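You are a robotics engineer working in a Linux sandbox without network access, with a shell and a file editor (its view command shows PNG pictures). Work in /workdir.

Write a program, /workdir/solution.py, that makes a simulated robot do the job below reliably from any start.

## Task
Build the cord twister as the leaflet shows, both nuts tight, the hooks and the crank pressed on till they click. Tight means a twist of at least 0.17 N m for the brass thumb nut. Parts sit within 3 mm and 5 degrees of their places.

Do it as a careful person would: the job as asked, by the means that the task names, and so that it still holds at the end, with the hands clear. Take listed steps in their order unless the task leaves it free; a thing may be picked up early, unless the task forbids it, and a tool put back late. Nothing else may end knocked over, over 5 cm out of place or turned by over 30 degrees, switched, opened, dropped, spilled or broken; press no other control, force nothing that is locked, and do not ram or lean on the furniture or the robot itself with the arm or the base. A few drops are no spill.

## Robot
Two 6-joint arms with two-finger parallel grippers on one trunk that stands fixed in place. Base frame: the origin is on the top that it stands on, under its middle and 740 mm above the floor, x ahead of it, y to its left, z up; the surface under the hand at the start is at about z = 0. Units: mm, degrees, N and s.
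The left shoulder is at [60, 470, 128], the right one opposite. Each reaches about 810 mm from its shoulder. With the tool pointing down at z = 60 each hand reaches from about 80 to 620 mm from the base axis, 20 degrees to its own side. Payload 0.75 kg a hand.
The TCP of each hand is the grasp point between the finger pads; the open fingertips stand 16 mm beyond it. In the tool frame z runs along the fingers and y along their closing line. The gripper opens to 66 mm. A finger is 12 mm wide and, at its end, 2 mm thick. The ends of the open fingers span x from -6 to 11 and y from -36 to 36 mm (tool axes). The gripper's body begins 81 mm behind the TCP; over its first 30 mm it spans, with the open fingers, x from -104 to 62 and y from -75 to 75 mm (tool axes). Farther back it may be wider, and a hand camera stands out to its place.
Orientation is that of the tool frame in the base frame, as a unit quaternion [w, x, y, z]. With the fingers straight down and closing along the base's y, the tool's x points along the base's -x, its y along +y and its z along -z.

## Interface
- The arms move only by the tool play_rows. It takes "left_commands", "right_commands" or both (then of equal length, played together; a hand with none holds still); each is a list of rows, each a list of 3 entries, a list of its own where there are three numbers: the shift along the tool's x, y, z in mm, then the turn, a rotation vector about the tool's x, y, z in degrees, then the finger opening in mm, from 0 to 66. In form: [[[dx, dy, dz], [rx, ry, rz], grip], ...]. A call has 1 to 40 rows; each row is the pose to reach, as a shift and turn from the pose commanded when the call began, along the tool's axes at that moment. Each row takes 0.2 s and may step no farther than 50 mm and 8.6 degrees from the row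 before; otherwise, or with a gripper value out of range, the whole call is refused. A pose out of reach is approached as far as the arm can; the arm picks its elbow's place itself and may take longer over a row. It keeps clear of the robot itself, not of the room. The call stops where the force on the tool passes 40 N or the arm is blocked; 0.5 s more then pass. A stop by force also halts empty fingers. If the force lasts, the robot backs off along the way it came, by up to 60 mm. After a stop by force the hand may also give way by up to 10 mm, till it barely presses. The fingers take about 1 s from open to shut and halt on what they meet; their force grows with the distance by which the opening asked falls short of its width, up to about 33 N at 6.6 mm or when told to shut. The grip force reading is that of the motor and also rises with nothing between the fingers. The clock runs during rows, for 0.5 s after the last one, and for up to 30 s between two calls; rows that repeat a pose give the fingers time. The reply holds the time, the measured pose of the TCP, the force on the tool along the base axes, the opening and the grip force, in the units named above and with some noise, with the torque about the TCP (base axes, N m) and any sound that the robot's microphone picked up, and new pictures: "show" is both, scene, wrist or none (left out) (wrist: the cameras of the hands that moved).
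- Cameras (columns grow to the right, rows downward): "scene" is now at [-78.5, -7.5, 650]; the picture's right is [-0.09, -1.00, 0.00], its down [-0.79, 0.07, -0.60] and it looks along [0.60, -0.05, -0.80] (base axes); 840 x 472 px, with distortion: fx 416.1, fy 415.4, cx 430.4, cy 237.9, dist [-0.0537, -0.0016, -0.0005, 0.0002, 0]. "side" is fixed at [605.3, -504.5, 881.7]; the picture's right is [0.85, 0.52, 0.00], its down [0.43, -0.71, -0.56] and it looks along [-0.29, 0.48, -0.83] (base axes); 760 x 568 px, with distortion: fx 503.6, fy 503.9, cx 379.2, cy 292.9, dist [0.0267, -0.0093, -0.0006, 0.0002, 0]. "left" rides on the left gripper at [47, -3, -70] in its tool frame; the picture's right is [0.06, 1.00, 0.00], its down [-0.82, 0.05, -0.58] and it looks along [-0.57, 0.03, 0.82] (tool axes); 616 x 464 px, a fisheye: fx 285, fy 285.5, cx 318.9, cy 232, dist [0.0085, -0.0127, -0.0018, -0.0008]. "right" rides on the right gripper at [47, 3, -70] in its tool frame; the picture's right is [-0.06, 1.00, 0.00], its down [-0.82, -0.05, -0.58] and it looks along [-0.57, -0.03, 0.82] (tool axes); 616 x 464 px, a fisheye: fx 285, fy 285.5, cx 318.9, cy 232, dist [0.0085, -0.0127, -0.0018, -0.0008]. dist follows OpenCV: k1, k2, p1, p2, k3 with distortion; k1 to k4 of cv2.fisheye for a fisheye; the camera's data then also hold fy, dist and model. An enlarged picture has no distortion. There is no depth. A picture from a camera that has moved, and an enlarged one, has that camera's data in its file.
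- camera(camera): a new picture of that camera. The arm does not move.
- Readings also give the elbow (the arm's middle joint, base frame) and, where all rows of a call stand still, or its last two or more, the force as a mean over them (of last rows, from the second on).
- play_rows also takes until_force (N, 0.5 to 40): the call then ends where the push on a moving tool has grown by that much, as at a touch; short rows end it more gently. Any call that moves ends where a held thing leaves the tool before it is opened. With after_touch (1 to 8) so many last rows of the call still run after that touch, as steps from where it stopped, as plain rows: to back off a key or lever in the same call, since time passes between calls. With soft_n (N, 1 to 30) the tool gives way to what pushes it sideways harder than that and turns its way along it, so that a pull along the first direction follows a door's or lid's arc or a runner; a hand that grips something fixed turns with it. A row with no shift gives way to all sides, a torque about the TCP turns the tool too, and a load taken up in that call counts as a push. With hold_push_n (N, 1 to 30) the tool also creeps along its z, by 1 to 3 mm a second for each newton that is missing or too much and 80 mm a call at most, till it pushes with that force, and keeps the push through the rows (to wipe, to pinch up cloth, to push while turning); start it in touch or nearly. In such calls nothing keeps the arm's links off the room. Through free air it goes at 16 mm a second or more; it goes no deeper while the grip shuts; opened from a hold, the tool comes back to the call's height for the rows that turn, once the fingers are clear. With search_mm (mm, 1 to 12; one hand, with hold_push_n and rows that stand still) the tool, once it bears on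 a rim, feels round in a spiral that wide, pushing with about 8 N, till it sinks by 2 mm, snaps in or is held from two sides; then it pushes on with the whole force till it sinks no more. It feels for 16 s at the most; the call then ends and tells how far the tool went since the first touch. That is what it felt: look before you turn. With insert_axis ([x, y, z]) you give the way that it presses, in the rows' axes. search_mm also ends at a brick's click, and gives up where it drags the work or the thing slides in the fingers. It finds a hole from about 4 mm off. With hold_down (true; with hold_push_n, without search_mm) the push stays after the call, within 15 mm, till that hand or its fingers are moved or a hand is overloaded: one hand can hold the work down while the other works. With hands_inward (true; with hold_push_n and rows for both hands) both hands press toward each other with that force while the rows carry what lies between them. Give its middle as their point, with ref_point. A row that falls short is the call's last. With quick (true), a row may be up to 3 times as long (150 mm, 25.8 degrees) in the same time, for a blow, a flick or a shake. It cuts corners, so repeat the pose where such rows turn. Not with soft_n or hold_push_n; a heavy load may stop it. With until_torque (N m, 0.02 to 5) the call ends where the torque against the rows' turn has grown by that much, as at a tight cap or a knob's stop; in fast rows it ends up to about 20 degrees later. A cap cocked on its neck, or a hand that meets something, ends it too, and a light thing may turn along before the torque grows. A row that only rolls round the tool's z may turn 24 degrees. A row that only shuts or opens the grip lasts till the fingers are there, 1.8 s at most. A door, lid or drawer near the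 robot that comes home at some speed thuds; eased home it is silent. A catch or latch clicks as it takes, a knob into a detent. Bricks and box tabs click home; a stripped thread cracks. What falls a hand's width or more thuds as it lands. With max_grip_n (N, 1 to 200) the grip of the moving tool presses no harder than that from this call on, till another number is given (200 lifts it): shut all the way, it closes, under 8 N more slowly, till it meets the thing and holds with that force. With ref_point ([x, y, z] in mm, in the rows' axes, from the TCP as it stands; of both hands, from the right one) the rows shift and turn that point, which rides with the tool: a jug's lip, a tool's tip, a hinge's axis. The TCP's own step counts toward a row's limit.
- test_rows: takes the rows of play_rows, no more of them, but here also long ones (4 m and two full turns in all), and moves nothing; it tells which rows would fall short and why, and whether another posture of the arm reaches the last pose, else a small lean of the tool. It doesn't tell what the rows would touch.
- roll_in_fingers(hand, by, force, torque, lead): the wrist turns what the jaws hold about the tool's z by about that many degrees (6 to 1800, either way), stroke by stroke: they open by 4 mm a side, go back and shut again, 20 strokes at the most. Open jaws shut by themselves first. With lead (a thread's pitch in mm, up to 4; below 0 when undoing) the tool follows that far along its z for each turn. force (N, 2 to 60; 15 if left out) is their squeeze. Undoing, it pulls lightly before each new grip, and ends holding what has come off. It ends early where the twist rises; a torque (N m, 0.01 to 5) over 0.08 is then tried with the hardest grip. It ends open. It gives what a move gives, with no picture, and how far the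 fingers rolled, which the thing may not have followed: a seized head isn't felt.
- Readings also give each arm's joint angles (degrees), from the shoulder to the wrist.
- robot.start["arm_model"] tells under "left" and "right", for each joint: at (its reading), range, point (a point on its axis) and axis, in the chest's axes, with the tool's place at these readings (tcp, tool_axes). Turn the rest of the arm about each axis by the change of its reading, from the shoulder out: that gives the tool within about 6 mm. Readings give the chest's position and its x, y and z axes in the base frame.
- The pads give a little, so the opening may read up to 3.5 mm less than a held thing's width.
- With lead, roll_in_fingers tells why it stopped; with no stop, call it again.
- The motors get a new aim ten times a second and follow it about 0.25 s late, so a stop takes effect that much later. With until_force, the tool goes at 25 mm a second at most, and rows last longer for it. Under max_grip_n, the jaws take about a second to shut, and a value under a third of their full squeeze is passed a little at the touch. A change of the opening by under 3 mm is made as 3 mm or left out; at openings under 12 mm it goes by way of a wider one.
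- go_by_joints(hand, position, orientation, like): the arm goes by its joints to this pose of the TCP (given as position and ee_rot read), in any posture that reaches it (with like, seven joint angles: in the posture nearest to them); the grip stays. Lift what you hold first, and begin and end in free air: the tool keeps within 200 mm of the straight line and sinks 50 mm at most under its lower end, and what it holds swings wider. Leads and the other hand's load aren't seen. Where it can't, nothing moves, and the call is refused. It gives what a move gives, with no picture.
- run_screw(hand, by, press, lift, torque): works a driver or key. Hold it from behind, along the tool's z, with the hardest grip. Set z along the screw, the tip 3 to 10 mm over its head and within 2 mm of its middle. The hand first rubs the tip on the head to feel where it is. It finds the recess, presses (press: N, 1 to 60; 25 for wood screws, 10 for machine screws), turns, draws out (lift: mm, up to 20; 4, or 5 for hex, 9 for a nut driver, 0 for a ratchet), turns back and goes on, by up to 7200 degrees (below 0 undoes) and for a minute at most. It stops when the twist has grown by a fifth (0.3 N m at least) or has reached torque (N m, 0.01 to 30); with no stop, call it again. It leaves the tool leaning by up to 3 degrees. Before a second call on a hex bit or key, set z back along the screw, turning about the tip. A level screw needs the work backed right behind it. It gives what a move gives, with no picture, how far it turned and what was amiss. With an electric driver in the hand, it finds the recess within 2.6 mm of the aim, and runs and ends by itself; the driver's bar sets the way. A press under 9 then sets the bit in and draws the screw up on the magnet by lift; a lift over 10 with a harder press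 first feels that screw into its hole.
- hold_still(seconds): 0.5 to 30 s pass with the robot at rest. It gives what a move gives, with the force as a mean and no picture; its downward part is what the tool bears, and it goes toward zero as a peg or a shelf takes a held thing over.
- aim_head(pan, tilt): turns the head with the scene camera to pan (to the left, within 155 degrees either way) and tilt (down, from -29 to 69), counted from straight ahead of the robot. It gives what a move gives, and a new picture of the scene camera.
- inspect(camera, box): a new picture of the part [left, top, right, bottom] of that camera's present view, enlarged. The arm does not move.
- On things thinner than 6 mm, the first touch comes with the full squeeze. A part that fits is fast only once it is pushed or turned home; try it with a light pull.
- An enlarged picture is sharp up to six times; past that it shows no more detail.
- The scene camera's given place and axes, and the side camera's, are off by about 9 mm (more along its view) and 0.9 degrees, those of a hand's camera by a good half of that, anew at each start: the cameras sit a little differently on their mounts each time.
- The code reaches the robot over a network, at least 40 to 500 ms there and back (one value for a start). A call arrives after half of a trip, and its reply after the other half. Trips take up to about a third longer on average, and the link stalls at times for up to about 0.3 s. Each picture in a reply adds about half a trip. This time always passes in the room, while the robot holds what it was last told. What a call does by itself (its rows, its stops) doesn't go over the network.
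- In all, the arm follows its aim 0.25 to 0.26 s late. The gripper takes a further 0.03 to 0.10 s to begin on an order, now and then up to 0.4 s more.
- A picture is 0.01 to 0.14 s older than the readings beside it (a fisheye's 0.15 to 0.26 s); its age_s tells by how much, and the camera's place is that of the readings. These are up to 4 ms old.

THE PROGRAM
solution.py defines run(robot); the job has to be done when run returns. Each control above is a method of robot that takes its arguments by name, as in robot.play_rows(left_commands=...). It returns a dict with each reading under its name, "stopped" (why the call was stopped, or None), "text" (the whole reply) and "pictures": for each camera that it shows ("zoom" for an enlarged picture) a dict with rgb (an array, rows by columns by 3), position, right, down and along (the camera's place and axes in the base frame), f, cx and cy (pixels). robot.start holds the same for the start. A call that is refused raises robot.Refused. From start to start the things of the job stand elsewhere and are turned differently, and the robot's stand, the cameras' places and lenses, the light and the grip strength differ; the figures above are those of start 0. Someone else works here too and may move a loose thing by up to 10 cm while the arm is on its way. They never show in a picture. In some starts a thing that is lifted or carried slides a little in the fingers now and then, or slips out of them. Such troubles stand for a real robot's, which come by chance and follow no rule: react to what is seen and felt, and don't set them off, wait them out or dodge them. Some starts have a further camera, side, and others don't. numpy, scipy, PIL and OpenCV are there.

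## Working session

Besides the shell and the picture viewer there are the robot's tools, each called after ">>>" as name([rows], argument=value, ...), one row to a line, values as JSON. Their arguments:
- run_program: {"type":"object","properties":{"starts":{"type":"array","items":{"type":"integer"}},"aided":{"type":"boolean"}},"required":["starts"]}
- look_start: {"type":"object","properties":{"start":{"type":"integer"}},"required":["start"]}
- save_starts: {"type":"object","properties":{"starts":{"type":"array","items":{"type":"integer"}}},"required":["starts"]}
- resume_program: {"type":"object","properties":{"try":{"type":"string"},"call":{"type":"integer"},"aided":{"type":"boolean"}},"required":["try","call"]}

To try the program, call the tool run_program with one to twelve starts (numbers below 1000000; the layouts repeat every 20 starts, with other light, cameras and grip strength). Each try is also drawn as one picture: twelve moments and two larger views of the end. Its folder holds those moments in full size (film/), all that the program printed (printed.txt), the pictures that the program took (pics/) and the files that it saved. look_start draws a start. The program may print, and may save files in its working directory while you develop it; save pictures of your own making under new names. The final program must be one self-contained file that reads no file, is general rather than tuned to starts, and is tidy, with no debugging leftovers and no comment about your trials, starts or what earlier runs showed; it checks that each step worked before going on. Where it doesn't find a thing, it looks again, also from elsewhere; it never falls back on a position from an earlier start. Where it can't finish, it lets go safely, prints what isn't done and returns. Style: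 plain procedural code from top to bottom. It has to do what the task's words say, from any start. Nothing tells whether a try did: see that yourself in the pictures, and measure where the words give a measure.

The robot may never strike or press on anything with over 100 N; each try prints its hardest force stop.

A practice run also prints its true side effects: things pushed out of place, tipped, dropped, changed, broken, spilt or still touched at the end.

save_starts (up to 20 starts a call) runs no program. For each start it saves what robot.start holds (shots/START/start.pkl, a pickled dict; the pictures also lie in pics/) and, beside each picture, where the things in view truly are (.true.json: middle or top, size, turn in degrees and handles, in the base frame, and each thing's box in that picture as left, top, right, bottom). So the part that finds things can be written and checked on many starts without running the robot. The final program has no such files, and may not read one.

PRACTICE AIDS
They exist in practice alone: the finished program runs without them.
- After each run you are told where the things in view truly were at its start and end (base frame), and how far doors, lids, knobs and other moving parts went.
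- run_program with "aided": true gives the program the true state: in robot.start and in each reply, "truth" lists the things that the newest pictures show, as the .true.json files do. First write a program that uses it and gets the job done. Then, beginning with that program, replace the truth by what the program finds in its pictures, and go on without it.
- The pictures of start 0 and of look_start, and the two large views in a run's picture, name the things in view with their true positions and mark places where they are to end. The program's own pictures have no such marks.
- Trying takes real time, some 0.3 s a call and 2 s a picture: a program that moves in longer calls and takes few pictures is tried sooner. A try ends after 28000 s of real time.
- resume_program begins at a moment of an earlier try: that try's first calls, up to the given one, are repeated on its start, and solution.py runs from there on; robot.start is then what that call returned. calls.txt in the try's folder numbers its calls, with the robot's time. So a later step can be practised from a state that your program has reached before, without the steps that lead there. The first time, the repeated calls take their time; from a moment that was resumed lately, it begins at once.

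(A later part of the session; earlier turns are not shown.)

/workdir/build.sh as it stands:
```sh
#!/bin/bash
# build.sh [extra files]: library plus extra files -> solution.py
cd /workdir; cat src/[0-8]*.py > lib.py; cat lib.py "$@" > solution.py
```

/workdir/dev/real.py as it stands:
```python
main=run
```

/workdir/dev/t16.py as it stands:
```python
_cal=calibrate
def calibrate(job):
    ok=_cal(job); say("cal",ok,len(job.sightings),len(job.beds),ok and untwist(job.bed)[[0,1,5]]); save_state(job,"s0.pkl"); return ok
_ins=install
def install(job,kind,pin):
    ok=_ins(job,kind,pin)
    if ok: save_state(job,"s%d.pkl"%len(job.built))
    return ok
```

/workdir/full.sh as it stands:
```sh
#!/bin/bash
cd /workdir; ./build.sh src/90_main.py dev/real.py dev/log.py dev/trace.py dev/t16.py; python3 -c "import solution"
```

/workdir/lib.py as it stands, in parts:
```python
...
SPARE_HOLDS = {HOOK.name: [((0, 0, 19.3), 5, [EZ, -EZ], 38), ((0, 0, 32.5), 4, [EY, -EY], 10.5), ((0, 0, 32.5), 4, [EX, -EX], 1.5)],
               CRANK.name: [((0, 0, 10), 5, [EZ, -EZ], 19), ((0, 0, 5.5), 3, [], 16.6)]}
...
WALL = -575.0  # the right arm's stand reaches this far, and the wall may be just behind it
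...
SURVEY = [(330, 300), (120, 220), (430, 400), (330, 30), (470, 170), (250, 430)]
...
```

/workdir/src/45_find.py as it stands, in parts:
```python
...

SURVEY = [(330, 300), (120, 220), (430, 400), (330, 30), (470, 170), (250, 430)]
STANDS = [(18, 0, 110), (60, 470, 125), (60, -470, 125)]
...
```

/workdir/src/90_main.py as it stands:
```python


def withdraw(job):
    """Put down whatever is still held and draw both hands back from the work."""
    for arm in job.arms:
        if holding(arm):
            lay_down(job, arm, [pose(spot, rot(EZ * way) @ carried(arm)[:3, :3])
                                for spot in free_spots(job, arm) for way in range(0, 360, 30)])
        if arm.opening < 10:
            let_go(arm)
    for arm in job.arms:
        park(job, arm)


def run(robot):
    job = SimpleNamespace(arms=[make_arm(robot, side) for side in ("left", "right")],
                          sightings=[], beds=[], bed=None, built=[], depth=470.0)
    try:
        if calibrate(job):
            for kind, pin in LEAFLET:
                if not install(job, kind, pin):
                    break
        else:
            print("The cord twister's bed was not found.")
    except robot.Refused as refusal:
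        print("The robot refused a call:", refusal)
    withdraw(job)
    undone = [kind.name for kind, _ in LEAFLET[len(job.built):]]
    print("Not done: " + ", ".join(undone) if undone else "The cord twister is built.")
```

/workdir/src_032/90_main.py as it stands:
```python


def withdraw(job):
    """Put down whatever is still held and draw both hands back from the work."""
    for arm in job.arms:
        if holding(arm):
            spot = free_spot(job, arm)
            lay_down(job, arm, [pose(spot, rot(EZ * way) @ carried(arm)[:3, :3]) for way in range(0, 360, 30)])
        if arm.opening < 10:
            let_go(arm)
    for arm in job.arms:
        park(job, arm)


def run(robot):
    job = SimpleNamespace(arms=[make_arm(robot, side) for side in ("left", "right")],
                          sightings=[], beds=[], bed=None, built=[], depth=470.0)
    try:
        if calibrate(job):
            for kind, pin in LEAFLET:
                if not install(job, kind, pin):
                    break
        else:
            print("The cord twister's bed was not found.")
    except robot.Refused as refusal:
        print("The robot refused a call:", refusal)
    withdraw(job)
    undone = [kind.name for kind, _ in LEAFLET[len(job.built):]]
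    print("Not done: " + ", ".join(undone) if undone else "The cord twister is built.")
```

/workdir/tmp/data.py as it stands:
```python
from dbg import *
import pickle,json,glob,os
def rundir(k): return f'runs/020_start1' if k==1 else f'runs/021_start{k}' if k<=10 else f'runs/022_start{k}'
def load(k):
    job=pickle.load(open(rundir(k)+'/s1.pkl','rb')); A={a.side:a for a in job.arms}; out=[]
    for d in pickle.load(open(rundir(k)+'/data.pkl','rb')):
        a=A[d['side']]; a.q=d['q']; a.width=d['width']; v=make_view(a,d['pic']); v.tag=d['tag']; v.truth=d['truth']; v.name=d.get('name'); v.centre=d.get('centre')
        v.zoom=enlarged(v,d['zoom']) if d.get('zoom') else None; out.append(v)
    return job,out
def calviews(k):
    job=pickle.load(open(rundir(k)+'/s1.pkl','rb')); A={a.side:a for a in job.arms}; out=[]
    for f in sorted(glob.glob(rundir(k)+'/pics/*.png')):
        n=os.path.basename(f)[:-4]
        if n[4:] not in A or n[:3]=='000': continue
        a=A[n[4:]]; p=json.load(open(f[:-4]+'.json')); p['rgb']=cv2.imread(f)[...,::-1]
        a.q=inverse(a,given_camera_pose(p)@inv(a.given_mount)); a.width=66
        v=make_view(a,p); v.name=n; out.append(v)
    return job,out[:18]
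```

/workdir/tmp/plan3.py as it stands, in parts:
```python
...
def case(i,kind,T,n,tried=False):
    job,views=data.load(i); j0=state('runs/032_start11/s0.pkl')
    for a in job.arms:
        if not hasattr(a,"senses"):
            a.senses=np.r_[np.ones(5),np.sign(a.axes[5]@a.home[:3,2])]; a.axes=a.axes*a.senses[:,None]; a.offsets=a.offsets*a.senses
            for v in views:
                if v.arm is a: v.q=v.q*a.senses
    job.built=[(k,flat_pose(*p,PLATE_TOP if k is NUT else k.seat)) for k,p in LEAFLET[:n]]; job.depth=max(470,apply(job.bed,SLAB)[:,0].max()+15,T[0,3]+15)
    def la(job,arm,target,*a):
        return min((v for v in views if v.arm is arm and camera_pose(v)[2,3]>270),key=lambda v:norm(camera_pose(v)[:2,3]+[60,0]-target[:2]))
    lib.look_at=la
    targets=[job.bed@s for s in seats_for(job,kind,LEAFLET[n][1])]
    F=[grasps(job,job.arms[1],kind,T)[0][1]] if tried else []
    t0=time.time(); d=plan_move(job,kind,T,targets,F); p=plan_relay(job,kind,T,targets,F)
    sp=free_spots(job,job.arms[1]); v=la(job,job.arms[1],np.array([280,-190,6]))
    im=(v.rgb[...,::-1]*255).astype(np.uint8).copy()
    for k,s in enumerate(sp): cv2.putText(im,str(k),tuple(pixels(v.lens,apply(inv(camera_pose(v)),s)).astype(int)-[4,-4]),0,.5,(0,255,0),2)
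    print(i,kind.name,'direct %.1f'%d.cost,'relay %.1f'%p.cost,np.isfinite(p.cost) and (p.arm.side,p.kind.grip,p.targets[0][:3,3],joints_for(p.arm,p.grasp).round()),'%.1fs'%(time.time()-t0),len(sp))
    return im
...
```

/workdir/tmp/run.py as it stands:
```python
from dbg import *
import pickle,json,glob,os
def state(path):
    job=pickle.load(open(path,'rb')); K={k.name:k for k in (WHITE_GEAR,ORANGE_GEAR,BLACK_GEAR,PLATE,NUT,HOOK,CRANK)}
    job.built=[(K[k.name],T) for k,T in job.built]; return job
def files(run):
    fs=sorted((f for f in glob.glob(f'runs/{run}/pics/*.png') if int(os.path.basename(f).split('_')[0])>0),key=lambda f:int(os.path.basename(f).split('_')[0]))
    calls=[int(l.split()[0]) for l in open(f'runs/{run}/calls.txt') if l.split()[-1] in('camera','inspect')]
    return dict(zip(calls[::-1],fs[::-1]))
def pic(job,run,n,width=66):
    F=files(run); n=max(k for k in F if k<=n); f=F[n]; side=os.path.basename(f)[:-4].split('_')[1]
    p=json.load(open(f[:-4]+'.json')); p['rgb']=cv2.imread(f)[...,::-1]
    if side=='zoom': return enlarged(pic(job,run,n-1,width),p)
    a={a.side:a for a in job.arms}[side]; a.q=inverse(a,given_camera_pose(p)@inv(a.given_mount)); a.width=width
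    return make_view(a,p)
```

```bash
cd /workdir && sed -i 's/SURVEY = \[(330, 300), (120, 220),/SURVEY = [(330, 300), (140, 150),/' src/45_find.py && ./build.sh && ./py tmp/cov.py
```

```text
left 330 300 (array([ 30.,  -8.,  93.,   4.,  97., -31.]), array([273., 300., 337.]))
left 140 150 (array([ 74.,  -6.,  91.,   4.,  97., -76.]), array([ 83., 150., 337.]))
left 430 400 (array([  8.,   3.,  80.,   4.,  98., -10.]), array([373., 400., 337.]))
left 330 30 (array([ 65.,  27.,  48.,  -5., 103., -64.]), array([217.,  30., 322.]))
left 470 170 (array([ 34.,  39.,  25.,   4., 118., -35.]), array([413., 170., 337.]))
left 250 430 (array([  9., -31., 113.,   4., 100., -10.]), array([193., 430., 337.]))
right 330 300 (array([33., -8., 94., -1., 93., 29.]), array([ 273., -300.,  337.]))
right 140 150 (array([77., -6., 91., -1., 93., 73.]), array([  83., -150.,  337.]))
right 430 400 (array([11.,  3., 81., -1., 95.,  8.]), array([ 373., -400.,  337.]))
right 330 30 (array([ 67.,  27.,  48., -10., 100.,  61.]), array([217., -30., 322.]))
right 470 170 (array([ 37.,  40.,  24.,  -1., 115.,  33.]), array([ 413., -170.,  337.]))
right 250 430 (array([ 12., -31., 114.,  -1.,  96.,   8.]), array([ 193., -430.,  337.]))
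```

View /workdir/tmp/m.png

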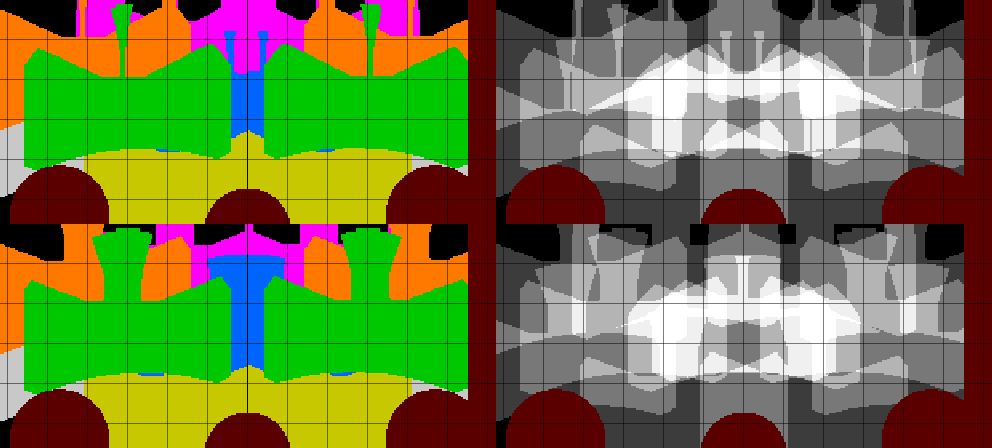

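```bash
cd /workdir
sed -i 's/plan_relay/plan_way/' tmp/plan3.py && ./py tmp/plan3.py; ./py tmp/plan.py
```

```text
1 thumb nut direct 15.9 relay 3.2 ('right', (0, 0, 9), array([206., -42.,   3.]), array([43., 28., 90., -2., 60., -1.])) 8.8s 6
2 hook direct inf relay 25.2 ('right', (0, 0, 19.3), array([ 348.29, -244.81,   11.  ]), array([  36.,   26.,   95.,  -10.,   51., -146.])) 3.8s 1
10 hook direct inf relay 24.0 ('right', (0, 0, 19.3), array([ 200.22, -141.71,   11.  ]), array([ 41.,  27.,  95.,  -8.,  76., -31.])) 4.9s 4
11 crank direct 25.4 relay 22.9 ('right', (0, 0, 10), array([178.88, -81.48,  11.  ]), array([ 72.,  14., 115.,  -3.,  53.,  59.])) 5.9s 6
1 crank direct 13.4 relay 13.4 ('right', (30, 0, 32), array([375.83,  38.46,  40.5 ]), array([  46.,   44.,   72.,    8.,  105., -163.])) 0.3s 6
1 hook direct 14.6 relay 14.6 ('right', (0, 0, 12), array([403.04, 152.15,  40.5 ]), array([  45.,   40.,   80.,    7.,  101., -165.])) 0.3s 6
 0 [339.0, -14.0] -25.0    2l   1l   0l   1l   0l   2l   2r   0r   0r  10r  10r  --   10r 6.2s
 1 [376.0, 97.0] -90.0    2l   2l   1l   0l   1l   0l  10r  --    0r  --   --   --   --  8.6s
 2 [275.0, 29.0] -105.0    3l   1l   1l   0l   1l   0l   2r   6r   0r  --   --   10r   9l 8.2s
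 3 [280.0, 12.0] -30.0    2l   2l   0l   1l   1l   0l   2r   0r   0r  11r   7l  --   10r 4.9s
 4 [316.0, 38.0] 172.0    1l   2l   0l   2l   1l   0l   2r   4r   0r  11r  --   --    9l 5.8s
 5 [328.0, -32.0] 42.0    3l   2l   1l   2l   1l   0l   1r   4r   4r  --   10r  --   10r 8.7s
 6 [313.0, 45.0] -158.0    2l   2l   0l   2l   1l   0l   2r   6r   4r  13r  11r  14r  10r 8.1s
 7 [290.0, -37.0] -18.0    2l   1l   0l   1l   1l   2l   1r   0r   0r  15r  10r  --   --  7.3s
 8 [264.0, -11.0] -17.0    2l   1l   0l   1l   1l   0l   2r   1r   0r  11r  13r  10r  --  7.0s
 9 [258.0, -31.0] 30.0    1l   2l   1l   1l   2l   0l   1r   2r   1r  --   --   13r  10r 7.0s
10 [280.0, -13.0] -36.0    2l   1l   1l   1l   1l   1l   2r   1r   0r  --   --   --   --  6.4s
11 [319.0, 57.0] 174.0    1l   2l   0l   1l   2l   0l   3r   4r   0r  10r  --   13r  10r 6.0s
12 [360.0, 76.0] 22.0    2l   1l   0l   1l   1l   0l   6r   2r  17r  11r  10r  10r   9l 9.2s
13 [319.0, 39.0] 76.0    3l   1l   1l   0l   1l   0l   1r   3r   7r  --   10r  12r  11r 7.1s
14 [278.0, 53.0] -4.0    2l   1l   0l   1l   1l   0l   1r   0r   4r  --   --   10r  --  7.2s
15 [348.0, 8.0] 154.0    4l   1l   2l   2l   0l   0l   2r   5r   0r  10r  17r  10r  12r 6.7s
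16 [309.0, 32.0] -1.0    2l   1l   0l   1l   2l   0l   2r   0r   4r  13r   9l  --   --  8.8s
17 [278.0, -39.0] 17.0    2l   2l   0l   1l   1l   0l   1r   0r   0r  10r  11r  --   10r 5.7s
18 [262.0, 29.0] 11.0    2l   1l   0l   1l   1l   0l   1r   0r   3r  10r  --   --    8l 5.8s
19 [317.0, 0.0] 165.0    1l   1l   2l   3l   1l   0l   2r   0r   3r  --   --   --   10r 4.3s
```

```bash
cd /workdir && ./full.sh && df -h /workdir | tail -1 && du -sh runs
```

```text
/dev/vda        252G  3.6G   78G   5% /
2.0G	runs
```

>>> run_program(starts=[42,51,56,52,38,39,20,23,24,41], aided=true)

```text
start 42: the program ran to its end; ended at 2236 s after 1145 calls; force stops 1, the hardest at 40 N; side effects: none; picture: runs/034_start42/film.png
truly, at the start (base frame, mm): cord twister bed middle [275.0, 29.0, 26.0], turned -105.0 degrees; plain white gear middle [433.0, 313.0, 12.0], turned -53.0 degrees; plain white gear middle [266.0, 234.0, 12.0], turned 75.0 degrees; orange hook gear middle [316.0, 326.0, 23.0], turned -140.0 degrees; orange hook gear middle [411.0, 207.0, 23.0], turned -170.0 degrees; orange hook gear middle [375.0, 343.0, 23.0], turned -101.0 degrees; large black gear middle [255.0, 398.0, 23.0], turned 27.0 degrees; cover plate middle [301.0, -343.0, 17.0], turned -2.0 degrees; brass thumb nut middle [297.0, -266.0, 13.0], turned -108.0 degrees; brass thumb nut middle [354.0, -149.0, 11.0], turned -175.0 degrees; red hook middle [459.0, -203.0, 8.0], turned -168.0 degrees; red hook middle [420.0, -272.0, 14.0], turned 7.0 degrees; red hook middle [284.0, -178.0, 14.0], turned 45.0 degrees; black crank middle [179.0, -199.0, 16.0], turned 147.0 degrees; parts board middle [315.0, 325.0, 7.0], turned -90.0 degrees; parts board middle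 [303.0, -273.0, 10.0], turned -92.0 degrees
truly, at the end (base frame, mm): cord twister bed middle [273.0, 29.0, 26.0], turned -105.0 degrees; plain white gear middle [269.0, 14.0, 24.0], turned -1.0 degrees; plain white gear middle [284.0, 73.0, 24.0], turned 91.0 degrees; orange hook gear middle [277.0, 44.0, 35.0], turned 165.0 degrees; orange hook gear middle [263.0, 95.0, 35.0], turned -163.0 degrees; orange hook gear middle [314.0, 81.0, 35.0], turned -78.0 degrees; large black gear middle [259.0, -22.0, 35.0], turned -24.0 degrees; cover plate middle [273.0, 27.0, 34.0], turned -105.0 degrees; brass thumb nut middle [244.0, -81.0, 44.0], turned -27.0 degrees; brass thumb nut middle [300.0, 132.0, 44.0], turned -141.0 degrees; red hook middle [277.0, 44.0, 60.0], turned -137.0 degrees; red hook middle [314.0, 81.0, 60.0], turned 175.0 degrees; red hook middle [263.0, 95.0, 60.0], turned 72.0 degrees; black crank middle [261.0, -36.0, 60.0], turned -83.0 degrees; parts board middle [314.0, 327.0, 7.0], turned -90.0 degrees; yellow t-shirt middle [312.0, 641.0, 32.0], its own corners (two of the hem, then the upper outer ends) [[391.0, 645.0, 1.0], [319.0, 637.0, 1.0], [263.0, 739.0, 1.0], [367.0, 564.0, 1.0]], the middle of its top edge [228.0, 664.0, 5.0], 20% lying open
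The cord twister is built.

start 51: the program ran to its end; ended at 2353 s after 1163 calls; force stops 0; side effects: none; picture: runs/034_start51/film.png
truly, at the start (base frame, mm): cord twister bed middle [319.0, 57.0, 26.0], turned 174.0 degrees; plain white gear middle [387.0, 244.0, 10.0], turned 52.0 degrees; plain white gear middle [325.0, 243.0, 10.0], turned -3.0 degrees; orange hook gear middle [342.0, 431.0, 23.0], turned -138.0 degrees; orange hook gear middle [305.0, 339.0, 23.0], turned -36.0 degrees; orange hook gear middle [444.0, 332.0, 23.0], turned 91.0 degrees; large black gear middle [480.0, 511.0, 21.0], turned 178.0 degrees; cover plate middle [365.0, -285.0, 17.0], turned 0.0 degrees; brass thumb nut middle [393.0, -98.0, 13.0], turned 14.0 degrees; brass thumb nut middle [356.0, -207.0, 13.0], turned 60.0 degrees; red hook middle [354.0, -166.0, 14.0], turned -125.0 degrees; red hook middle [344.0, -85.0, 8.0], turned -28.0 degrees; red hook middle [339.0, -133.0, 14.0], turned -56.0 degrees; black crank middle [199.0, -139.0, 8.0], turned 11.0 degrees; parts board middle [365.0, 375.0, 7.0], turned -90.0 degrees; parts board middle [365.0, -215.0, 10.0], turned -90.0 degrees
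truly, at the end (base frame, mm): cord twister bed middle [318.0, 63.0, 26.0], turned 176.0 degrees; plain white gear middle [302.0, 64.0, 24.0], turned 71.0 degrees; plain white gear middle [363.0, 59.0, 24.0], turned 11.0 degrees; orange hook gear middle [380.0, 84.0, 35.0], turned 116.0 degrees; orange hook gear middle [333.0, 62.0, 35.0], turned -37.0 degrees; orange hook gear middle [376.0, 32.0, 35.0], turned -6.0 degrees; large black gear middle [265.0, 67.0, 35.0], turned 35.0 degrees; cover plate middle [315.0, 64.0, 34.0], turned 176.0 degrees; brass thumb nut middle [204.0, 71.0, 44.0], turned 26.0 degrees; brass thumb nut middle [424.0, 55.0, 44.0], turned 61.0 degrees; red hook middle [380.0, 84.0, 60.0], turned -40.0 degrees; red hook middle [333.0, 62.0, 60.0], turned 109.0 degrees; red hook middle [376.0, 32.0, 60.0], turned -172.0 degrees; black crank middle [255.0, 56.0, 60.0], turned -131.0 degrees; parts board middle [365.0, 375.0, 7.0], turned -90.0 degrees; yellow t-shirt middle [362.0, 691.0, 32.0], its own corners (two of the hem, then the upper outer ends) [[441.0, 696.0, 1.0], [369.0, 687.0, 1.0], [312.0, 789.0, 1.0], [417.0, 614.0, 1.0]], the middle of its top edge [278.0, 714.0, 5.0], 20% lying open
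The cord twister is built.

start 56: the program ran to its end; ended at 2144 s after 1095 calls; force stops 0; side effects: none; picture: runs/034_start56/film.png
truly, at the start (base frame, mm): cord twister bed middle [309.0, 32.0, 26.0], turned -1.0 degrees; plain white gear middle [359.0, 351.0, 12.0], turned -169.0 degrees; plain white gear middle [408.0, 503.0, 10.0], turned -83.0 degrees; orange hook gear middle [250.0, 353.0, 23.0], turned -23.0 degrees; orange hook gear middle [377.0, 271.0, 23.0], turned -163.0 degrees; orange hook gear middle [435.0, 242.0, 20.0], turned -179.0 degrees; large black gear middle [309.0, 244.0, 21.0], turned 38.0 degrees; cover plate middle [282.0, -298.0, 17.0], turned -1.0 degrees; brass thumb nut middle [275.0, -181.0, 13.0], turned -161.0 degrees; brass thumb nut middle [363.0, -211.0, 13.0], turned -27.0 degrees; red hook middle [484.0, -171.0, 8.0], turned -79.0 degrees; red hook middle [388.0, -123.0, 14.0], turned -116.0 degrees; red hook middle [402.0, -198.0, 14.0], turned 101.0 degrees; black crank middle [165.0, -108.0, 16.0], turned -147.0 degrees; parts board middle [283.0, -228.0, 10.0], turned -91.0 degrees; parts board middle [315.0, 375.0, 7.0], turned -90.0 degrees
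truly, at the end (base frame, mm): cord twister bed middle [309.0, 34.0, 26.0], turned -1.0 degrees; plain white gear middle [264.0, 35.0, 24.0], turned 134.0 degrees; plain white gear middle [324.0, 33.0, 24.0], turned 134.0 degrees; orange hook gear middle [248.0, 9.0, 35.0], turned -90.0 degrees; orange hook gear middle [249.0, 62.0, 35.0], turned -180.0 degrees; orange hook gear middle [294.0, 35.0, 35.0], turned -91.0 degrees; large black gear middle [363.0, 33.0, 35.0], turned 80.0 degrees; cover plate middle [314.0, 35.0, 34.0], turned -1.0 degrees; brass thumb nut middle [423.0, 31.0, 44.0], turned -179.0 degrees; brass thumb nut middle [203.0, 36.0, 44.0], turned -1.0 degrees; red hook middle [294.0, 35.0, 60.0], turned -135.0 degrees; red hook middle [248.0, 9.0, 60.0], turned 157.0 degrees; red hook middle [249.0, 62.0, 60.0], turned 98.0 degrees; black crank middle [353.0, 22.0, 60.0], turned -130.0 degrees; parts board middle [315.0, 375.0, 7.0], turned -90.0 degrees; parts board middle [284.0, -230.0, 10.0], turned -91.0 degrees
The cord twister is built.

start 52: the program ran to its end; ended at 1941 s after 978 calls; force stops 0; side effects: none; picture: runs/034_start52/film.png
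truly, at the start (base frame, mm): cord twister bed middle [360.0, 76.0, 26.0], turned 22.0 degrees; plain white gear middle [438.0, 214.0, 12.0], turned -8.0 degrees; plain white gear middle [470.0, 397.0, 12.0], turned 171.0 degrees; orange hook gear middle [369.0, 439.0, 23.0], turned 81.0 degrees; orange hook gear middle [313.0, 219.0, 23.0], turned -156.0 degrees; orange hook gear middle [312.0, 327.0, 23.0], turned 130.0 degrees; large black gear middle [380.0, 362.0, 23.0], turned -79.0 degrees; cover plate middle [350.0, -350.0, 17.0], turned -6.0 degrees; brass thumb nut middle [490.0, -135.0, 7.0], turned -93.0 degrees; brass thumb nut middle [331.0, -225.0, 13.0], turned -81.0 degrees; red hook middle [435.0, -262.0, 14.0], turned -82.0 degrees; red hook middle [387.0, -173.0, 14.0], turned -178.0 degrees; red hook middle [334.0, -183.0, 14.0], turned 27.0 degrees; black crank middle [252.0, -144.0, 12.0], turned 139.0 degrees; parts board middle [365.0, 325.0, 7.0], turned -90.0 degrees; leaflet middle [624.0, 66.0, 133.0], turned -89.0 degrees
truly, at the end (base frame, mm): cord twister bed middle [357.0, 82.0, 26.0], turned 22.0 degrees; plain white gear middle [315.0, 65.0, 24.0], turned -82.0 degrees; plain white gear middle [371.0, 88.0, 24.0], turned 132.0 degrees; orange hook gear middle [291.0, 83.0, 35.0], turned 23.0 degrees; orange hook gear middle [311.0, 35.0, 35.0], turned 171.0 degrees; orange hook gear middle [343.0, 76.0, 35.0], turned 171.0 degrees; large black gear middle [406.0, 102.0, 35.0], turned -99.0 degrees; cover plate middle [361.0, 84.0, 34.0], turned 22.0 degrees; brass thumb nut middle [462.0, 125.0, 44.0], turned -167.0 degrees; brass thumb nut middle [259.0, 42.0, 44.0], turned -57.0 degrees; red hook middle [291.0, 84.0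, 60.0], turned 71.0 degrees; red hook middle [311.0, 35.0, 60.0], turned -147.0 degrees; red hook middle [343.0, 76.0, 60.0], turned -174.0 degrees; black crank middle [420.0, 97.0, 60.0], turned -21.0 degrees; parts board middle [363.0, 325.0, 7.0], turned -90.0 degrees; yellow t-shirt middle [362.0, 641.0, 32.0], its own corners (two of the hem, then the upper outer ends) [[441.0, 646.0, 1.0], [369.0, 637.0, 1.0], [312.0, 739.0, 1.0], [417.0, 564.0, 1.0]], the middle of its top edge [278.0, 664.0, 5.0], 20% lying open
The cord twister is built.

start 38: the program ran to its end; ended at 1689 s after 779 calls; force stops 0; side effects: none; picture: runs/034_start38/film.png
truly, at the start (base frame, mm): cord twister bed middle [262.0, 29.0, 26.0], turned 11.0 degrees; plain white gear middle [332.0, 192.0, 12.0], turned -23.0 degrees; plain white gear middle [381.0, 343.0, 12.0], turned -82.0 degrees; orange hook gear middle [401.0, 415.0, 22.0], turned 66.0 degrees; orange hook gear middle [272.0, 162.0, 23.0], turned -116.0 degrees; orange hook gear middle [267.0, 238.0, 23.0], turned 74.0 degrees; large black gear middle [305.0, 358.0, 23.0], turned -87.0 degrees; cover plate middle [314.0, -398.0, 17.0], turned -1.0 degrees; brass thumb nut middle [267.0, -182.0, 7.0], turned 176.0 degrees; brass thumb nut middle [255.0, -264.0, 13.0], turned 52.0 degrees; red hook middle [337.0, -303.0, 14.0], turned 56.0 degrees; red hook middle [313.0, -226.0, 14.0], turned -39.0 degrees; red hook middle [465.0, -355.0, 8.0], turned 176.0 degrees; black crank middle [181.0, -250.0, 16.0], turned 178.0 degrees; parts board middle [309.0, 283.0, 7.0], turned -87.0 degrees; leaflet middle [570.0, -20.0, 133.0], turned -90.0 degrees
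truly, at the end (base frame, mm): cord twister bed middle [206.0, -92.0, 26.0], turned -12.0 degrees; plain white gear middle [162.0, -82.0, 24.0], turned -54.0 degrees; plain white gear middle [221.0, -95.0, 24.0], turned 44.0 degrees; orange hook gear middle [152.0, -54.0, 35.0], turned -72.0 degrees; orange hook gear middle [142.0, -105.0, 35.0], turned -71.0 degrees; orange hook gear middle [43.0, -38.0, 11.0], turned 167.0 degrees; large black gear middle [267.0, 126.0, 28.0], turned -117.0 degrees; cover plate middle [314.0, -398.0, 17.0], turned -1.0 degrees; brass thumb nut middle [267.0, -182.0, 7.0], turned 176.0 degrees; brass thumb nut middle [255.0, -264.0, 13.0], turned 52.0 degrees; red hook middle [337.0, -303.0, 14.0], turned 56.0 degrees; red hook middle [313.0, -226.0, 14.0], turned -39.0 degrees; red hook middle [465.0, -355.0, 8.0], turned 176.0 degrees; black crank middle [181.0, -250.0, 16.0], turned 178.0 degrees; yellow t-shirt middle [312.0, 591.0, 32.0], its own corners (two of the hem, then the upper outer ends) [[391.0, 595.0, 1.0], [319.0, 587.0, 1.0], [263.0, 689.0, 1.0], [367.0, 514.0, 1.0]], the middle of its top edge [228.0, 614.0, 5.0], 20% lying open; parts board middle [315.0, -328.0, 10.0], turned -91.0 degrees
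Not done: orange gear, black gear, cover plate, thumb nut, thumb nut, hook, hook, hook, crank

start 39: the program ran to its end; ended at 661 s after 359 calls; force stops 0; side effects: none; picture: runs/034_start39/film.png
truly, at the start (base frame, mm): cord twister bed middle [317.0, 0.0, 26.0], turned 165.0 degrees; plain white gear middle [300.0, 405.0, 12.0], turned -58.0 degrees; plain white gear middle [317.0, 296.0, 12.0], turned 130.0 degrees; orange hook gear middle [467.0, 458.0, 23.0], turned -143.0 degrees; orange hook gear middle [471.0, 331.0, 23.0], turned -141.0 degrees; orange hook gear middle [381.0, 210.0, 20.0], turned -67.0 degrees; large black gear middle [377.0, 459.0, 23.0], turned 170.0 degrees; cover plate middle [367.0, -341.0, 17.0], turned 1.0 degrees; brass thumb nut middle [429.0, -133.0, 7.0], turned -36.0 degrees; brass thumb nut middle [515.0, -247.0, 9.0], turned 77.0 degrees; red hook middle [355.0, -262.0, 14.0], turned -62.0 degrees; red hook middle [476.0, -96.0, 8.0], turned 85.0 degrees; red hook middle [365.0, -139.0, 10.0], turned 177.0 degrees; black crank middle [260.0, -216.0, 14.0], turned 29.0 degrees; parts board middle [366.0, -271.0, 10.0], turned -89.0 degrees; leaflet middle [631.0, 70.0, 133.0], turned -89.0 degrees
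truly, at the end (base frame, mm): cord twister bed middle [317.0, 0.0, 26.0], turned 165.0 degrees; plain white gear middle [361.0, -12.0, 24.0], turned -115.0 degrees; plain white gear middle [302.0, 4.0, 24.0], turned 120.0 degrees; orange hook gear middle [382.0, 9.0, 35.0], turned 103.0 degrees; orange hook gear middle [368.0, -43.0, 36.0], turned 155.0 degrees; orange hook gear middle [332.0, -4.0, 35.0], turned 14.0 degrees; large black gear middle [265.0, 14.0, 35.0], turned 104.0 degrees; cover plate middle [312.0, -80.0, 16.0], turned 167.0 degrees; brass thumb nut middle [430.0, -134.0, 7.0], turned -36.0 degrees; brass thumb nut middle [515.0, -247.0, 9.0], turned 77.0 degrees; red hook middle [355.0, -262.0, 14.0], turned -62.0 degrees; red hook middle [476.0, -96.0, 8.0], turned 85.0 degrees; red hook middle [360.0, -139.0, 8.0], turned 107.0 degrees; black crank middle [260.0, -216.0, 14.0], turned 29.0 degrees; parts board middle [360.0, 346.0, 7.0], turned -93.0 degrees; yellow t-shirt middle [362.0, 641.0, 32.0], its own corners (two of the hem, then the upper outer ends) [[441.0, 645.0, 1.0], [369.0, 637.0, 1.0], [313.0, 739.0, 1.0], [417.0, 564.0, 1.0]], the middle of its top edge [278.0, 664.0, 5.0], 20% lying open
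Not done: cover plate, thumb nut, thumb nut, hook, hook, hook, crank

start 20: the program ran to its end; ended at 1925 s after 971 calls; force stops 0; side effects: none; picture: runs/034_start20/film.png
truly, at the start (base frame, mm): cord twister bed middle [339.0, -14.0, 26.0], turned -25.0 degrees; plain white gear middle [384.0, 183.0, 12.0], turned -176.0 degrees; plain white gear middle [309.0, 225.0, 12.0], turned 8.0 degrees; orange hook gear middle [427.0, 367.0, 23.0], turned -110.0 degrees; orange hook gear middle [442.0, 144.0, 20.0], turned -16.0 degrees; orange hook gear middle [413.0, 285.0, 23.0], turned -134.0 degrees; large black gear middle [305.0, 360.0, 23.0], turned 26.0 degrees; cover plate middle [333.0, -371.0, 17.0], turned -5.0 degrees; brass thumb nut middle [409.0, -314.0, 13.0], turned 80.0 degrees; brass thumb nut middle [330.0, -268.0, 13.0], turned -156.0 degrees; red hook middle [306.0, -214.0, 14.0], turned -167.0 degrees; red hook middle [415.0, -196.0, 14.0], turned 34.0 degrees; red hook middle [381.0, -264.0, 14.0], turned 108.0 degrees; black crank middle [229.0, -248.0, 14.0], turned 91.0 degrees; parts board middle [339.0, -302.0, 10.0], turned -95.0 degrees; parts board middle [362.0, 278.0, 7.0], turned -91.0 degrees
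truly, at the end (base frame, mm): cord twister bed middle [337.0, -15.0, 26.0], turned -29.0 degrees; plain white gear middle [351.0, -23.0, 24.0], turned 166.0 degrees; plain white gear middle [298.0, 7.0, 24.0], turned 16.0 degrees; orange hook gear middle [324.0, -8.0, 35.0], turned -148.0 degrees; orange hook gear middle [297.0, 38.0, 35.0], turned 1.0 degrees; orange hook gear middle [272.0, -8.0, 35.0], turned 121.0 degrees; large black gear middle [384.0, -41.0, 35.0], turned -10.0 degrees; cover plate middle [341.0, -16.0, 34.0], turned -29.0 degrees; brass thumb nut middle [436.0, -71.0, 44.0], turned 81.0 degrees; brass thumb nut middle [245.0, 37.0, 44.0], turned -144.0 degrees; red hook middle [272.0, -8.0, 60.0], turned 34.0 degrees; red hook middle [324.0, -8.0, 60.0], turned 177.0 degrees; red hook middle [297.0, 37.0, 60.0], turned -86.0 degrees; black crank middle [374.0, -52.0, 60.0], turned -132.0 degrees; yellow t-shirt middle [362.0, 591.0, 32.0], its own corners (two of the hem, then the upper outer ends) [[441.0, 595.0, 1.0], [369.0, 587.0, 1.0], [313.0, 689.0, 1.0], [417.0, 514.0, 1.0]], the middle of its top edge [278.0, 614.0, 5.0], 20% lying open; parts board middle [339.0, -302.0, 10.0], turned -95.0 degrees
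The cord twister is built.

start 23: the program ran to its end; ended at 1994 s after 994 calls; force stops 0; side effects: none; picture: runs/034_start23/film.png
truly, at the start (base frame, mm): cord twister bed middle [280.0, 11.0, 26.0], turned -30.0 degrees; plain white gear middle [470.0, 403.0, 6.0], turned -123.0 degrees; plain white gear middle [427.0, 244.0, 12.0], turned -164.0 degrees; orange hook gear middle [347.0, 274.0, 23.0], turned 45.0 degrees; orange hook gear middle [378.0, 178.0, 23.0], turned -148.0 degrees; orange hook gear middle [256.0, 212.0, 23.0], turned -139.0 degrees; large black gear middle [371.0, 367.0, 23.0], turned 70.0 degrees; cover plate middle [315.0, -385.0, 17.0], turned 0.0 degrees; brass thumb nut middle [369.0, -187.0, 10.0], turned -7.0 degrees; brass thumb nut middle [303.0, -284.0, 13.0], turned 130.0 degrees; red hook middle [413.0, -294.0, 14.0], turned -26.0 degrees; red hook middle [271.0, -206.0, 14.0], turned -157.0 degrees; red hook middle [432.0, -203.0, 14.0], turned 105.0 degrees; black crank middle [107.0, -190.0, 8.0], turned -90.0 degrees; parts board middle [316.0, 267.0, 7.0], turned -90.0 degrees; parts board middle [315.0, -315.0, 10.0], turned -90.0 degrees
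truly, at the end (base frame, mm): cord twister bed middle [279.0, 13.0, 26.0], turned -32.0 degrees; plain white gear middle [293.0, 4.0, 24.0], turned 73.0 degrees; plain white gear middle [241.0, 37.0, 24.0], turned -47.0 degrees; orange hook gear middle [215.0, 22.0, 35.0], turned -62.0 degrees; orange hook gear middle [243.0, 67.0, 35.0], turned 178.0 degrees; orange hook gear middle [267.0, 21.0, 35.0], turned -122.0 degrees; large black gear middle [325.0, -16.0, 35.0], turned 28.0 degrees; cover plate middle [284.0, 11.0, 34.0], turned -32.0 degrees; brass thumb nut middle [190.0, 69.0, 44.0], turned -48.0 degrees; brass thumb nut middle [376.0, -48.0, 44.0], turned 138.0 degrees; red hook middle [267.0, 21.0, 60.0], turned -177.0 degrees; red hook middle [215.0, 22.0, 60.0], turned 117.0 degrees; red hook middle [243.0, 67.0, 60.0], turned -109.0 degrees; black crank middle [317.0, -27.0, 60.0], turned -125.0 degrees; yellow t-shirt middle [312.0, 591.0, 32.0], its own corners (two of the hem, then the upper outer ends) [[391.0, 595.0, 1.0], [319.0, 587.0, 1.0], [263.0, 689.0, 1.0], [367.0, 514.0, 1.0]], the middle of its top edge [228.0, 614.0, 5.0], 20% lying open; parts board middle [315.0, -315.0, 10.0], turned -90.0 degrees
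The cord twister is built.

start 24: the program ran to its end; ended at 2010 s after 1009 calls; force stops 1, the hardest at 40 N; side effects: none; picture: runs/034_start24/film.png
truly, at the start (base frame, mm): cord twister bed middle [316.0, 38.0, 26.0], turned 172.0 degrees; plain white gear middle [382.0, 186.0, 12.0], turned -95.0 degrees; plain white gear middle [332.0, 211.0, 12.0], turned -7.0 degrees; orange hook gear middle [345.0, 403.0, 21.0], turned -89.0 degrees; orange hook gear middle [434.0, 187.0, 23.0], turned -164.0 degrees; orange hook gear middle [519.0, 410.0, 17.0], turned 89.0 degrees; large black gear middle [333.0, 287.0, 23.0], turned -30.0 degrees; cover plate middle [365.0, -385.0, 17.0], turned 0.0 degrees; brass thumb nut middle [460.0, -290.0, 13.0], turned -90.0 degrees; brass thumb nut middle [463.0, -181.0, 7.0], turned -155.0 degrees; red hook middle [316.0, -307.0, 14.0], turned 76.0 degrees; red hook middle [417.0, -313.0, 14.0], turned 93.0 degrees; red hook middle [373.0, -288.0, 14.0], turned -61.0 degrees; black crank middle [176.0, -225.0, 8.0], turned -157.0 degrees; parts board middle [365.0, 275.0, 7.0], turned -90.0 degrees; leaflet middle [627.0, 78.0, 133.0], turned -91.0 degrees
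truly, at the end (base frame, mm): cord twister bed middle [315.0, 44.0, 26.0], turned 174.0 degrees; plain white gear middle [300.0, 46.0, 24.0], turned -90.0 degrees; plain white gear middle [360.0, 39.0, 24.0], turned -12.0 degrees; orange hook gear middle [372.0, 11.0, 35.0], turned 109.0 degrees; orange hook gear middle [378.0, 64.0, 35.0], turned 140.0 degrees; orange hook gear middle [330.0, 43.0, 35.0], turned 38.0 degrees; large black gear middle [262.0, 51.0, 35.0], turned -63.0 degrees; cover plate middle [312.0, 46.0, 34.0], turned 173.0 degrees; brass thumb nut middle [421.0, 33.0, 44.0], turned -57.0 degrees; brass thumb nut middle [202.0, 57.0, 44.0], turned -133.0 degrees; red hook middle [330.0, 43.0, 60.0], turned 77.0 degrees; red hook middle [372.0, 11.0, 60.0], turned -161.0 degrees; red hook middle [378.0, 64.0, 60.0], turned -81.0 degrees; black crank middle [263.0, 37.0, 60.0], turned -85.0 degrees; yellow t-shirt middle [362.0, 591.0, 32.0], its own corners (two of the hem, then the upper outer ends) [[441.0, 596.0, 1.0], [369.0, 587.0, 1.0], [312.0, 689.0, 1.0], [417.0, 514.0, 1.0]], the middle of its top edge [278.0, 614.0, 5.0], 20% lying open; parts board middle [364.0, -315.0, 10.0], turned -90.0 degrees
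The cord twister is built.

start 41: the program ran to its end; ended at 2725 s after 1292 calls; force stops 0; side effects: none; picture: runs/034_start41/film.png
truly, at the start (base frame, mm): cord twister bed middle [376.0, 97.0, 26.0], turned -90.0 degrees; plain white gear middle [338.0, 393.0, 12.0], turned -58.0 degrees; plain white gear middle [413.0, 354.0, 12.0], turned -169.0 degrees; orange hook gear middle [476.0, 486.0, 23.0], turned 94.0 degrees; orange hook gear middle [412.0, 473.0, 23.0], turned 140.0 degrees; orange hook gear middle [345.0, 474.0, 23.0], turned 41.0 degrees; large black gear middle [303.0, 313.0, 23.0], turned 165.0 degrees; cover plate middle [365.0, -285.0, 17.0], turned 0.0 degrees; brass thumb nut middle [377.0, -207.0, 13.0], turned -23.0 degrees; brass thumb nut middle [331.0, -128.0, 13.0], turned -98.0 degrees; red hook middle [432.0, -89.0, 8.0], turned -50.0 degrees; red hook middle [371.0, -141.0, 14.0], turned 88.0 degrees; red hook middle [366.0, -83.0, 8.0], turned 92.0 degrees; black crank middle [287.0, -85.0, 11.0], turned -29.0 degrees; parts board middle [365.0, 375.0, 7.0], turned -90.0 degrees; parts board middle [365.0, -215.0, 10.0], turned -90.0 degrees
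truly, at the end (base frame, mm): cord twister bed middle [371.0, 97.0, 26.0], turned -90.0 degrees; plain white gear middle [371.0, 141.0, 24.0], turned -135.0 degrees; plain white gear middle [371.0, 81.0, 24.0], turned -165.0 degrees; orange hook gear middle [345.0, 157.0, 35.0], turned 58.0 degrees; orange hook gear middle [398.0, 157.0, 35.0], turned 179.0 degrees; orange hook gear middle [371.0, 111.0, 35.0], turned -30.0 degrees; large black gear middle [371.0, 43.0, 35.0], turned 150.0 degrees; cover plate middle [372.0, 94.0, 34.0], turned -90.0 degrees; brass thumb nut middle [371.0, 203.0, 44.0], turned 41.0 degrees; brass thumb nut middle [371.0, -17.0, 44.0], turned -105.0 degrees; red hook middle [345.0, 157.0, 60.0], turned 148.0 degrees; red hook middle [398.0, 157.0, 60.0], turned 128.0 degrees; red hook middle [371.0, 111.0, 60.0], turned 104.0 degrees; black crank middle [359.0, 51.0, 60.0], turned 147.0 degrees; parts board middle [365.0, 375.0, 7.0], turned -90.0 degrees; yellow t-shirt middle [362.0, 691.0, 32.0], its own corners (two of the hem, then the upper outer ends) [[441.0, 696.0, 1.0], [369.0, 687.0, 1.0], [312.0, 789.0, 1.0], [417.0, 614.0, 1.0]], the middle of its top edge [278.0, 714.0, 5.0], 20% lying open
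The cord twister is built.
```

```bash
cd /workdir
grep -n "====" runs/034_start38/trace.txt | cut -c1-150; awk '/STATE s4/{f=1} f' runs/034_start38/trace.txt | head -70 | cut -c1-220
```

```text
15:[118 458] bring ==== white gear [-44.9  -0.   20.3] t1 h15
129:[391 2565] bring ==== white gear [15.6 -0.2 19.9] t1 h135
198:[609 3733] bring ==== orange gear [-60.2  26.4  20.2] t0 h-120
215:[658 3949] bring ==== orange gear [-60.8 -26.   18.6] t0 h90
220:[778 4301] bring ==== orange gear None
[658 3949] STATE s4.pkl at call 658
[662 3965]      >> lag left [ 33.  -8.  93.  -1.  94. -27.] [-1.1 -1.   1.8  1.1 -1.2  1.3]
[720 4131]      >> lag left [ 13. -31. 111.  -1.  99. -37.] [-2.  -0.1  0.4  1.2 -0.3  2. ]
[778 4301]  find orange gear None
[778 4301] bring ==== orange gear None
```

```bash
cd /workdir && awk '/STATE s2/{f=1} f' runs/034_start39/trace.txt | head -130 | cut -c1-220
```

```text
[151 513] STATE s2.pkl at call 151
[158 535]   fit_part orange gear s0.92 n276 [477.9 328.3   7.4] t0 h38 | err [ 6.8 -2.6  1.4] true t0 y-141.0
[158 535]  find orange gear [477.9 328.3   7.4] t0 h38
[158 536]  plan_way 4.5 left yaw170 pitch20 q[ 20.  14. 112.  -7.  36. -15.]
[168 573]   reach_round s0.91 n289 moved [0.  0.3 0.2] grip-in-hand [-0.1  0.4 -5.1] F[ 0.9  0.4 -1.4]
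[170 587]  pick True w6.7
[175 605]   load s0.94 n154 [ 0.2  0.3 -4.5] turn [-0.2  0.1 -0.9] [376.8 -42.6  63.1] t1 h-14 | err [ 4.5 -1.6  1.1] true t1 y166.0
[181 634]   load s0.92 n153 [ 0.3  0.3 -4.7] turn [-0.  -0.2 -0. ] [374.  -44.6  36.6] t1 h-15 | err [ 4.8 -2.4  0.6] true t1 y165.0
[185 647]   lower True off -0.8
[186 657]   press 5 [373.6 -44.   19. ] t0 h-15 F[ 0.9 -0.4 10. ] 
[186 657]  put_on True
[192 671]  fit_part orange gear s0.93 n273 [373.1 -43.9  18.7] t1 h-16 | err [ 4.9 -2.5  0.7] true t0 y164.0
[192 671] bring ==== orange gear [-60.4  26.2  18.7] t1 h180
[192 671] STATE s3.pkl at call 192
[200 692]   fit_part orange gear s0.96 n405 [475.1 455.    7.5] t0 h7 | err [ 8.  -3.   1.5] true t0 y-143.0
[200 692]  find orange gear [475.1 455.    7.5] t0 h7
[200 693]  plan_way 0.9 left yaw183 pitch-0 q[  2.  20. 100.  -1.  62.  -5.]
[211 728]   reach_round s0.94 n402 moved [ 0.   0.3 -0.3] grip-in-hand [ 0.4 -0.4 -4.7] F[-0.3  0.5 -3.3]
[213 735]  pick True w6.4
[218 754]   load s0.96 n211 [ 0.8  0.4 -5.7] turn [ 0.3 -2.1 -3.7] [388.6   9.8  58.7] t1 h-102 | err [ 5.5 -1.9  1.6] true t2 y108.0
[218 755]   bed s0.88 n270 [-0.6  1.1 -0.1  0.2  0.1  0.2]
[228 813]   load s0.98 n208 [ 0.8  0.4 -5.7] turn [ 0.2  0.  -0.6] [387.6   5.2  35.2] t1 h-105 | err [ 5.5 -2.6  1.2] true t2 y106.0
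[228 813]   bed s0.83 n274 [-0.   0.1 -0.2  0.1  0.1 -0. ]
[231 824]   lower True off 0.1
[232 834]   press 5 [388.1   6.7  20. ] t0 h-105 F[ 3.3 -5.5  6.8] 
[232 834]  put_on True
[238 855]  fit_part orange gear s0.98 n324 [387.7   6.2  19.2] t0 h-105 | err [ 5.6 -2.8  1.2] true t0 y106.0
[238 855] bring ==== orange gear [-60.9 -26.2  19.2] t0 h91
[238 855] STATE s4.pkl at call 238
[246 881]   fit_part orange gear s0.91 n326 [387.6 211.3   4.6] t11 h52 | err [ 6.1 -1.8  1.3] true t12 y-67.0
[246 881]  find orange gear [387.6 211.3   4.6] t11 h52
[246 881]  plan_way 2.2 left yaw80 pitch-10 q[ 43.  24.  95. -10.  69.  52.]
[255 913]   reach_round s0.94 n387 moved [ 0.6 -0.1 -0.3] grip-in-hand [ 0.2  0.8 -5.9] F[-1.6  1.4 -3.5]
[257 921]  pick True w6.7
[262 939]   load s0.79 n170 [ 1.5  0.2 -7.2] turn [ 0.3 -1.   4. ] [338.2  -6.7  68. ] t2 h131 | err [ 3.7 -1.4  2. ] true t1 y11.0
[267 965]   load s0.97 n196 [ 0.7  0.2 -6.4] turn [-0.5  1.9 -0.3] [337.3  -8.2  39.3] t1 h135 | err [ 4.5 -2.2  1.3] true t2 y15.0
[272 990]   load s0.96 n197 [ 0.8  0.3 -6.5] turn [-0.  -0.2 -0. ] [336.3  -7.7  37.4] t1 h135 | err [ 4.1 -1.5  1.4] true t1 y15.0
[275 1002]   lower True off 0.0
[276 1012]   press 5 [336.2  -6.3  19.5] t1 h135 F[ 3.4 -7.1  8.9] 
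[276 1012]  put_on True
[282 1032]  fit_part orange gear s0.91 n258 [336.5  -6.7  18.8] t2 h134 | err [ 4.1 -2.2  0.8] true t0 y15.0
[282 1032] bring ==== orange gear [-15.4   0.3  18.8] t2 h-30
[282 1032] STATE s5.pkl at call 282
[290 1058]   fit_part black gear s0.87 n390 [384.8 456.9   7. ] t0 h10 | err [ 7.7 -2.1  1. ] true t0 y170.0
[290 1058]  find black gear [384.8 456.9   7. ] t0 h10
[290 1059]  plan_way 0.2 left yaw182 pitch-0 q[  2.   6. 122.  -1.  54.  -4.]
[301 1100]   reach_round s0.84 n384 moved [0.2 0.3 0. ] grip-in-hand [-0.9  0.5 -4.7] F[ 1.1 -0.4 -1.6]
[303 1107]  pick True w6.7
[308 1125]   load s0.84 n238 [-0.2  0.4 -5.3] turn [ 0.4 -2.1 -0. ] [274.2  14.2  60.4] t2 h-55 | err [ 4.8 -1.3  0.4] true t1 y105.0
[313 1155]   load s0.85 n237 [-0.1  0.4 -5.4] turn [ 0.1 -0.2  0.1] [271.3  11.6  35. ] t1 h-56 | err [ 5.1 -1.1  1. ] true t1 y105.0
[316 1165]   lower True off -0.3
[317 1179]   press 5 [271.   12.2  19.1] t1 h-56 F[-0.4  0.9 10.8] 
[317 1179]  put_on True
[323 1198]  fit_part black gear s0.86 n351 [270.7  12.2  18.5] t0 h-56 | err [ 4.7 -1.8  0.5] true t0 y105.0
[323 1198] bring ==== black gear [53.4  0.  18.5] t0 h140
[323 1198] STATE s6.pkl at call 323
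[331 1225]   fit_part cover plate s0.97 n250 [ 366.1 -344.1   15. ] t1 h1 | err [ 3.1 -3.1  1. ] true t0 y1.0
[331 1225]  find cover plate [ 366.1 -344.1   15. ] t1 h1
[331 1225]  plan_way 2.0 right yaw181 pitch-0 q[ 22.   8. 121.   1.  52.  22.]
[339 1252]   reach_round s0.95 n435 moved [ 0.1  0.2 -0.6] grip-in-hand [-0.1  0.2 -4.3] F[-1.3 -1.  -2.2]
[341 1259]  pick True w35.3
[343 1280]      >> play_rows stopped in row 10 (right hand): the held thing left the tool; the commanded pose is now the measured one
[343 1280]      >> cut short right [ 59.  36.  63.   0.  84. -93.] [-1.8 -4.3  7.6 -0.5 -1.5 10.3]
[343 1280]  put_on False
[355 1320]   fit_part cover plate s0.95 n268 [320.6 -81.9  13.8] t24 h167 | err [ 4.3 -2.1  0.4] true t24 y167.0
[355 1320]  find cover plate [320.6 -81.9  13.8] t24 h167
[358 1328]   free_spots [[176, -336], [334, -324], [284, -288], [334, -384], [390, -362], [202, -132]]
[358 1331]  plan_way none
[358 1331] bring ==== cover plate None
```

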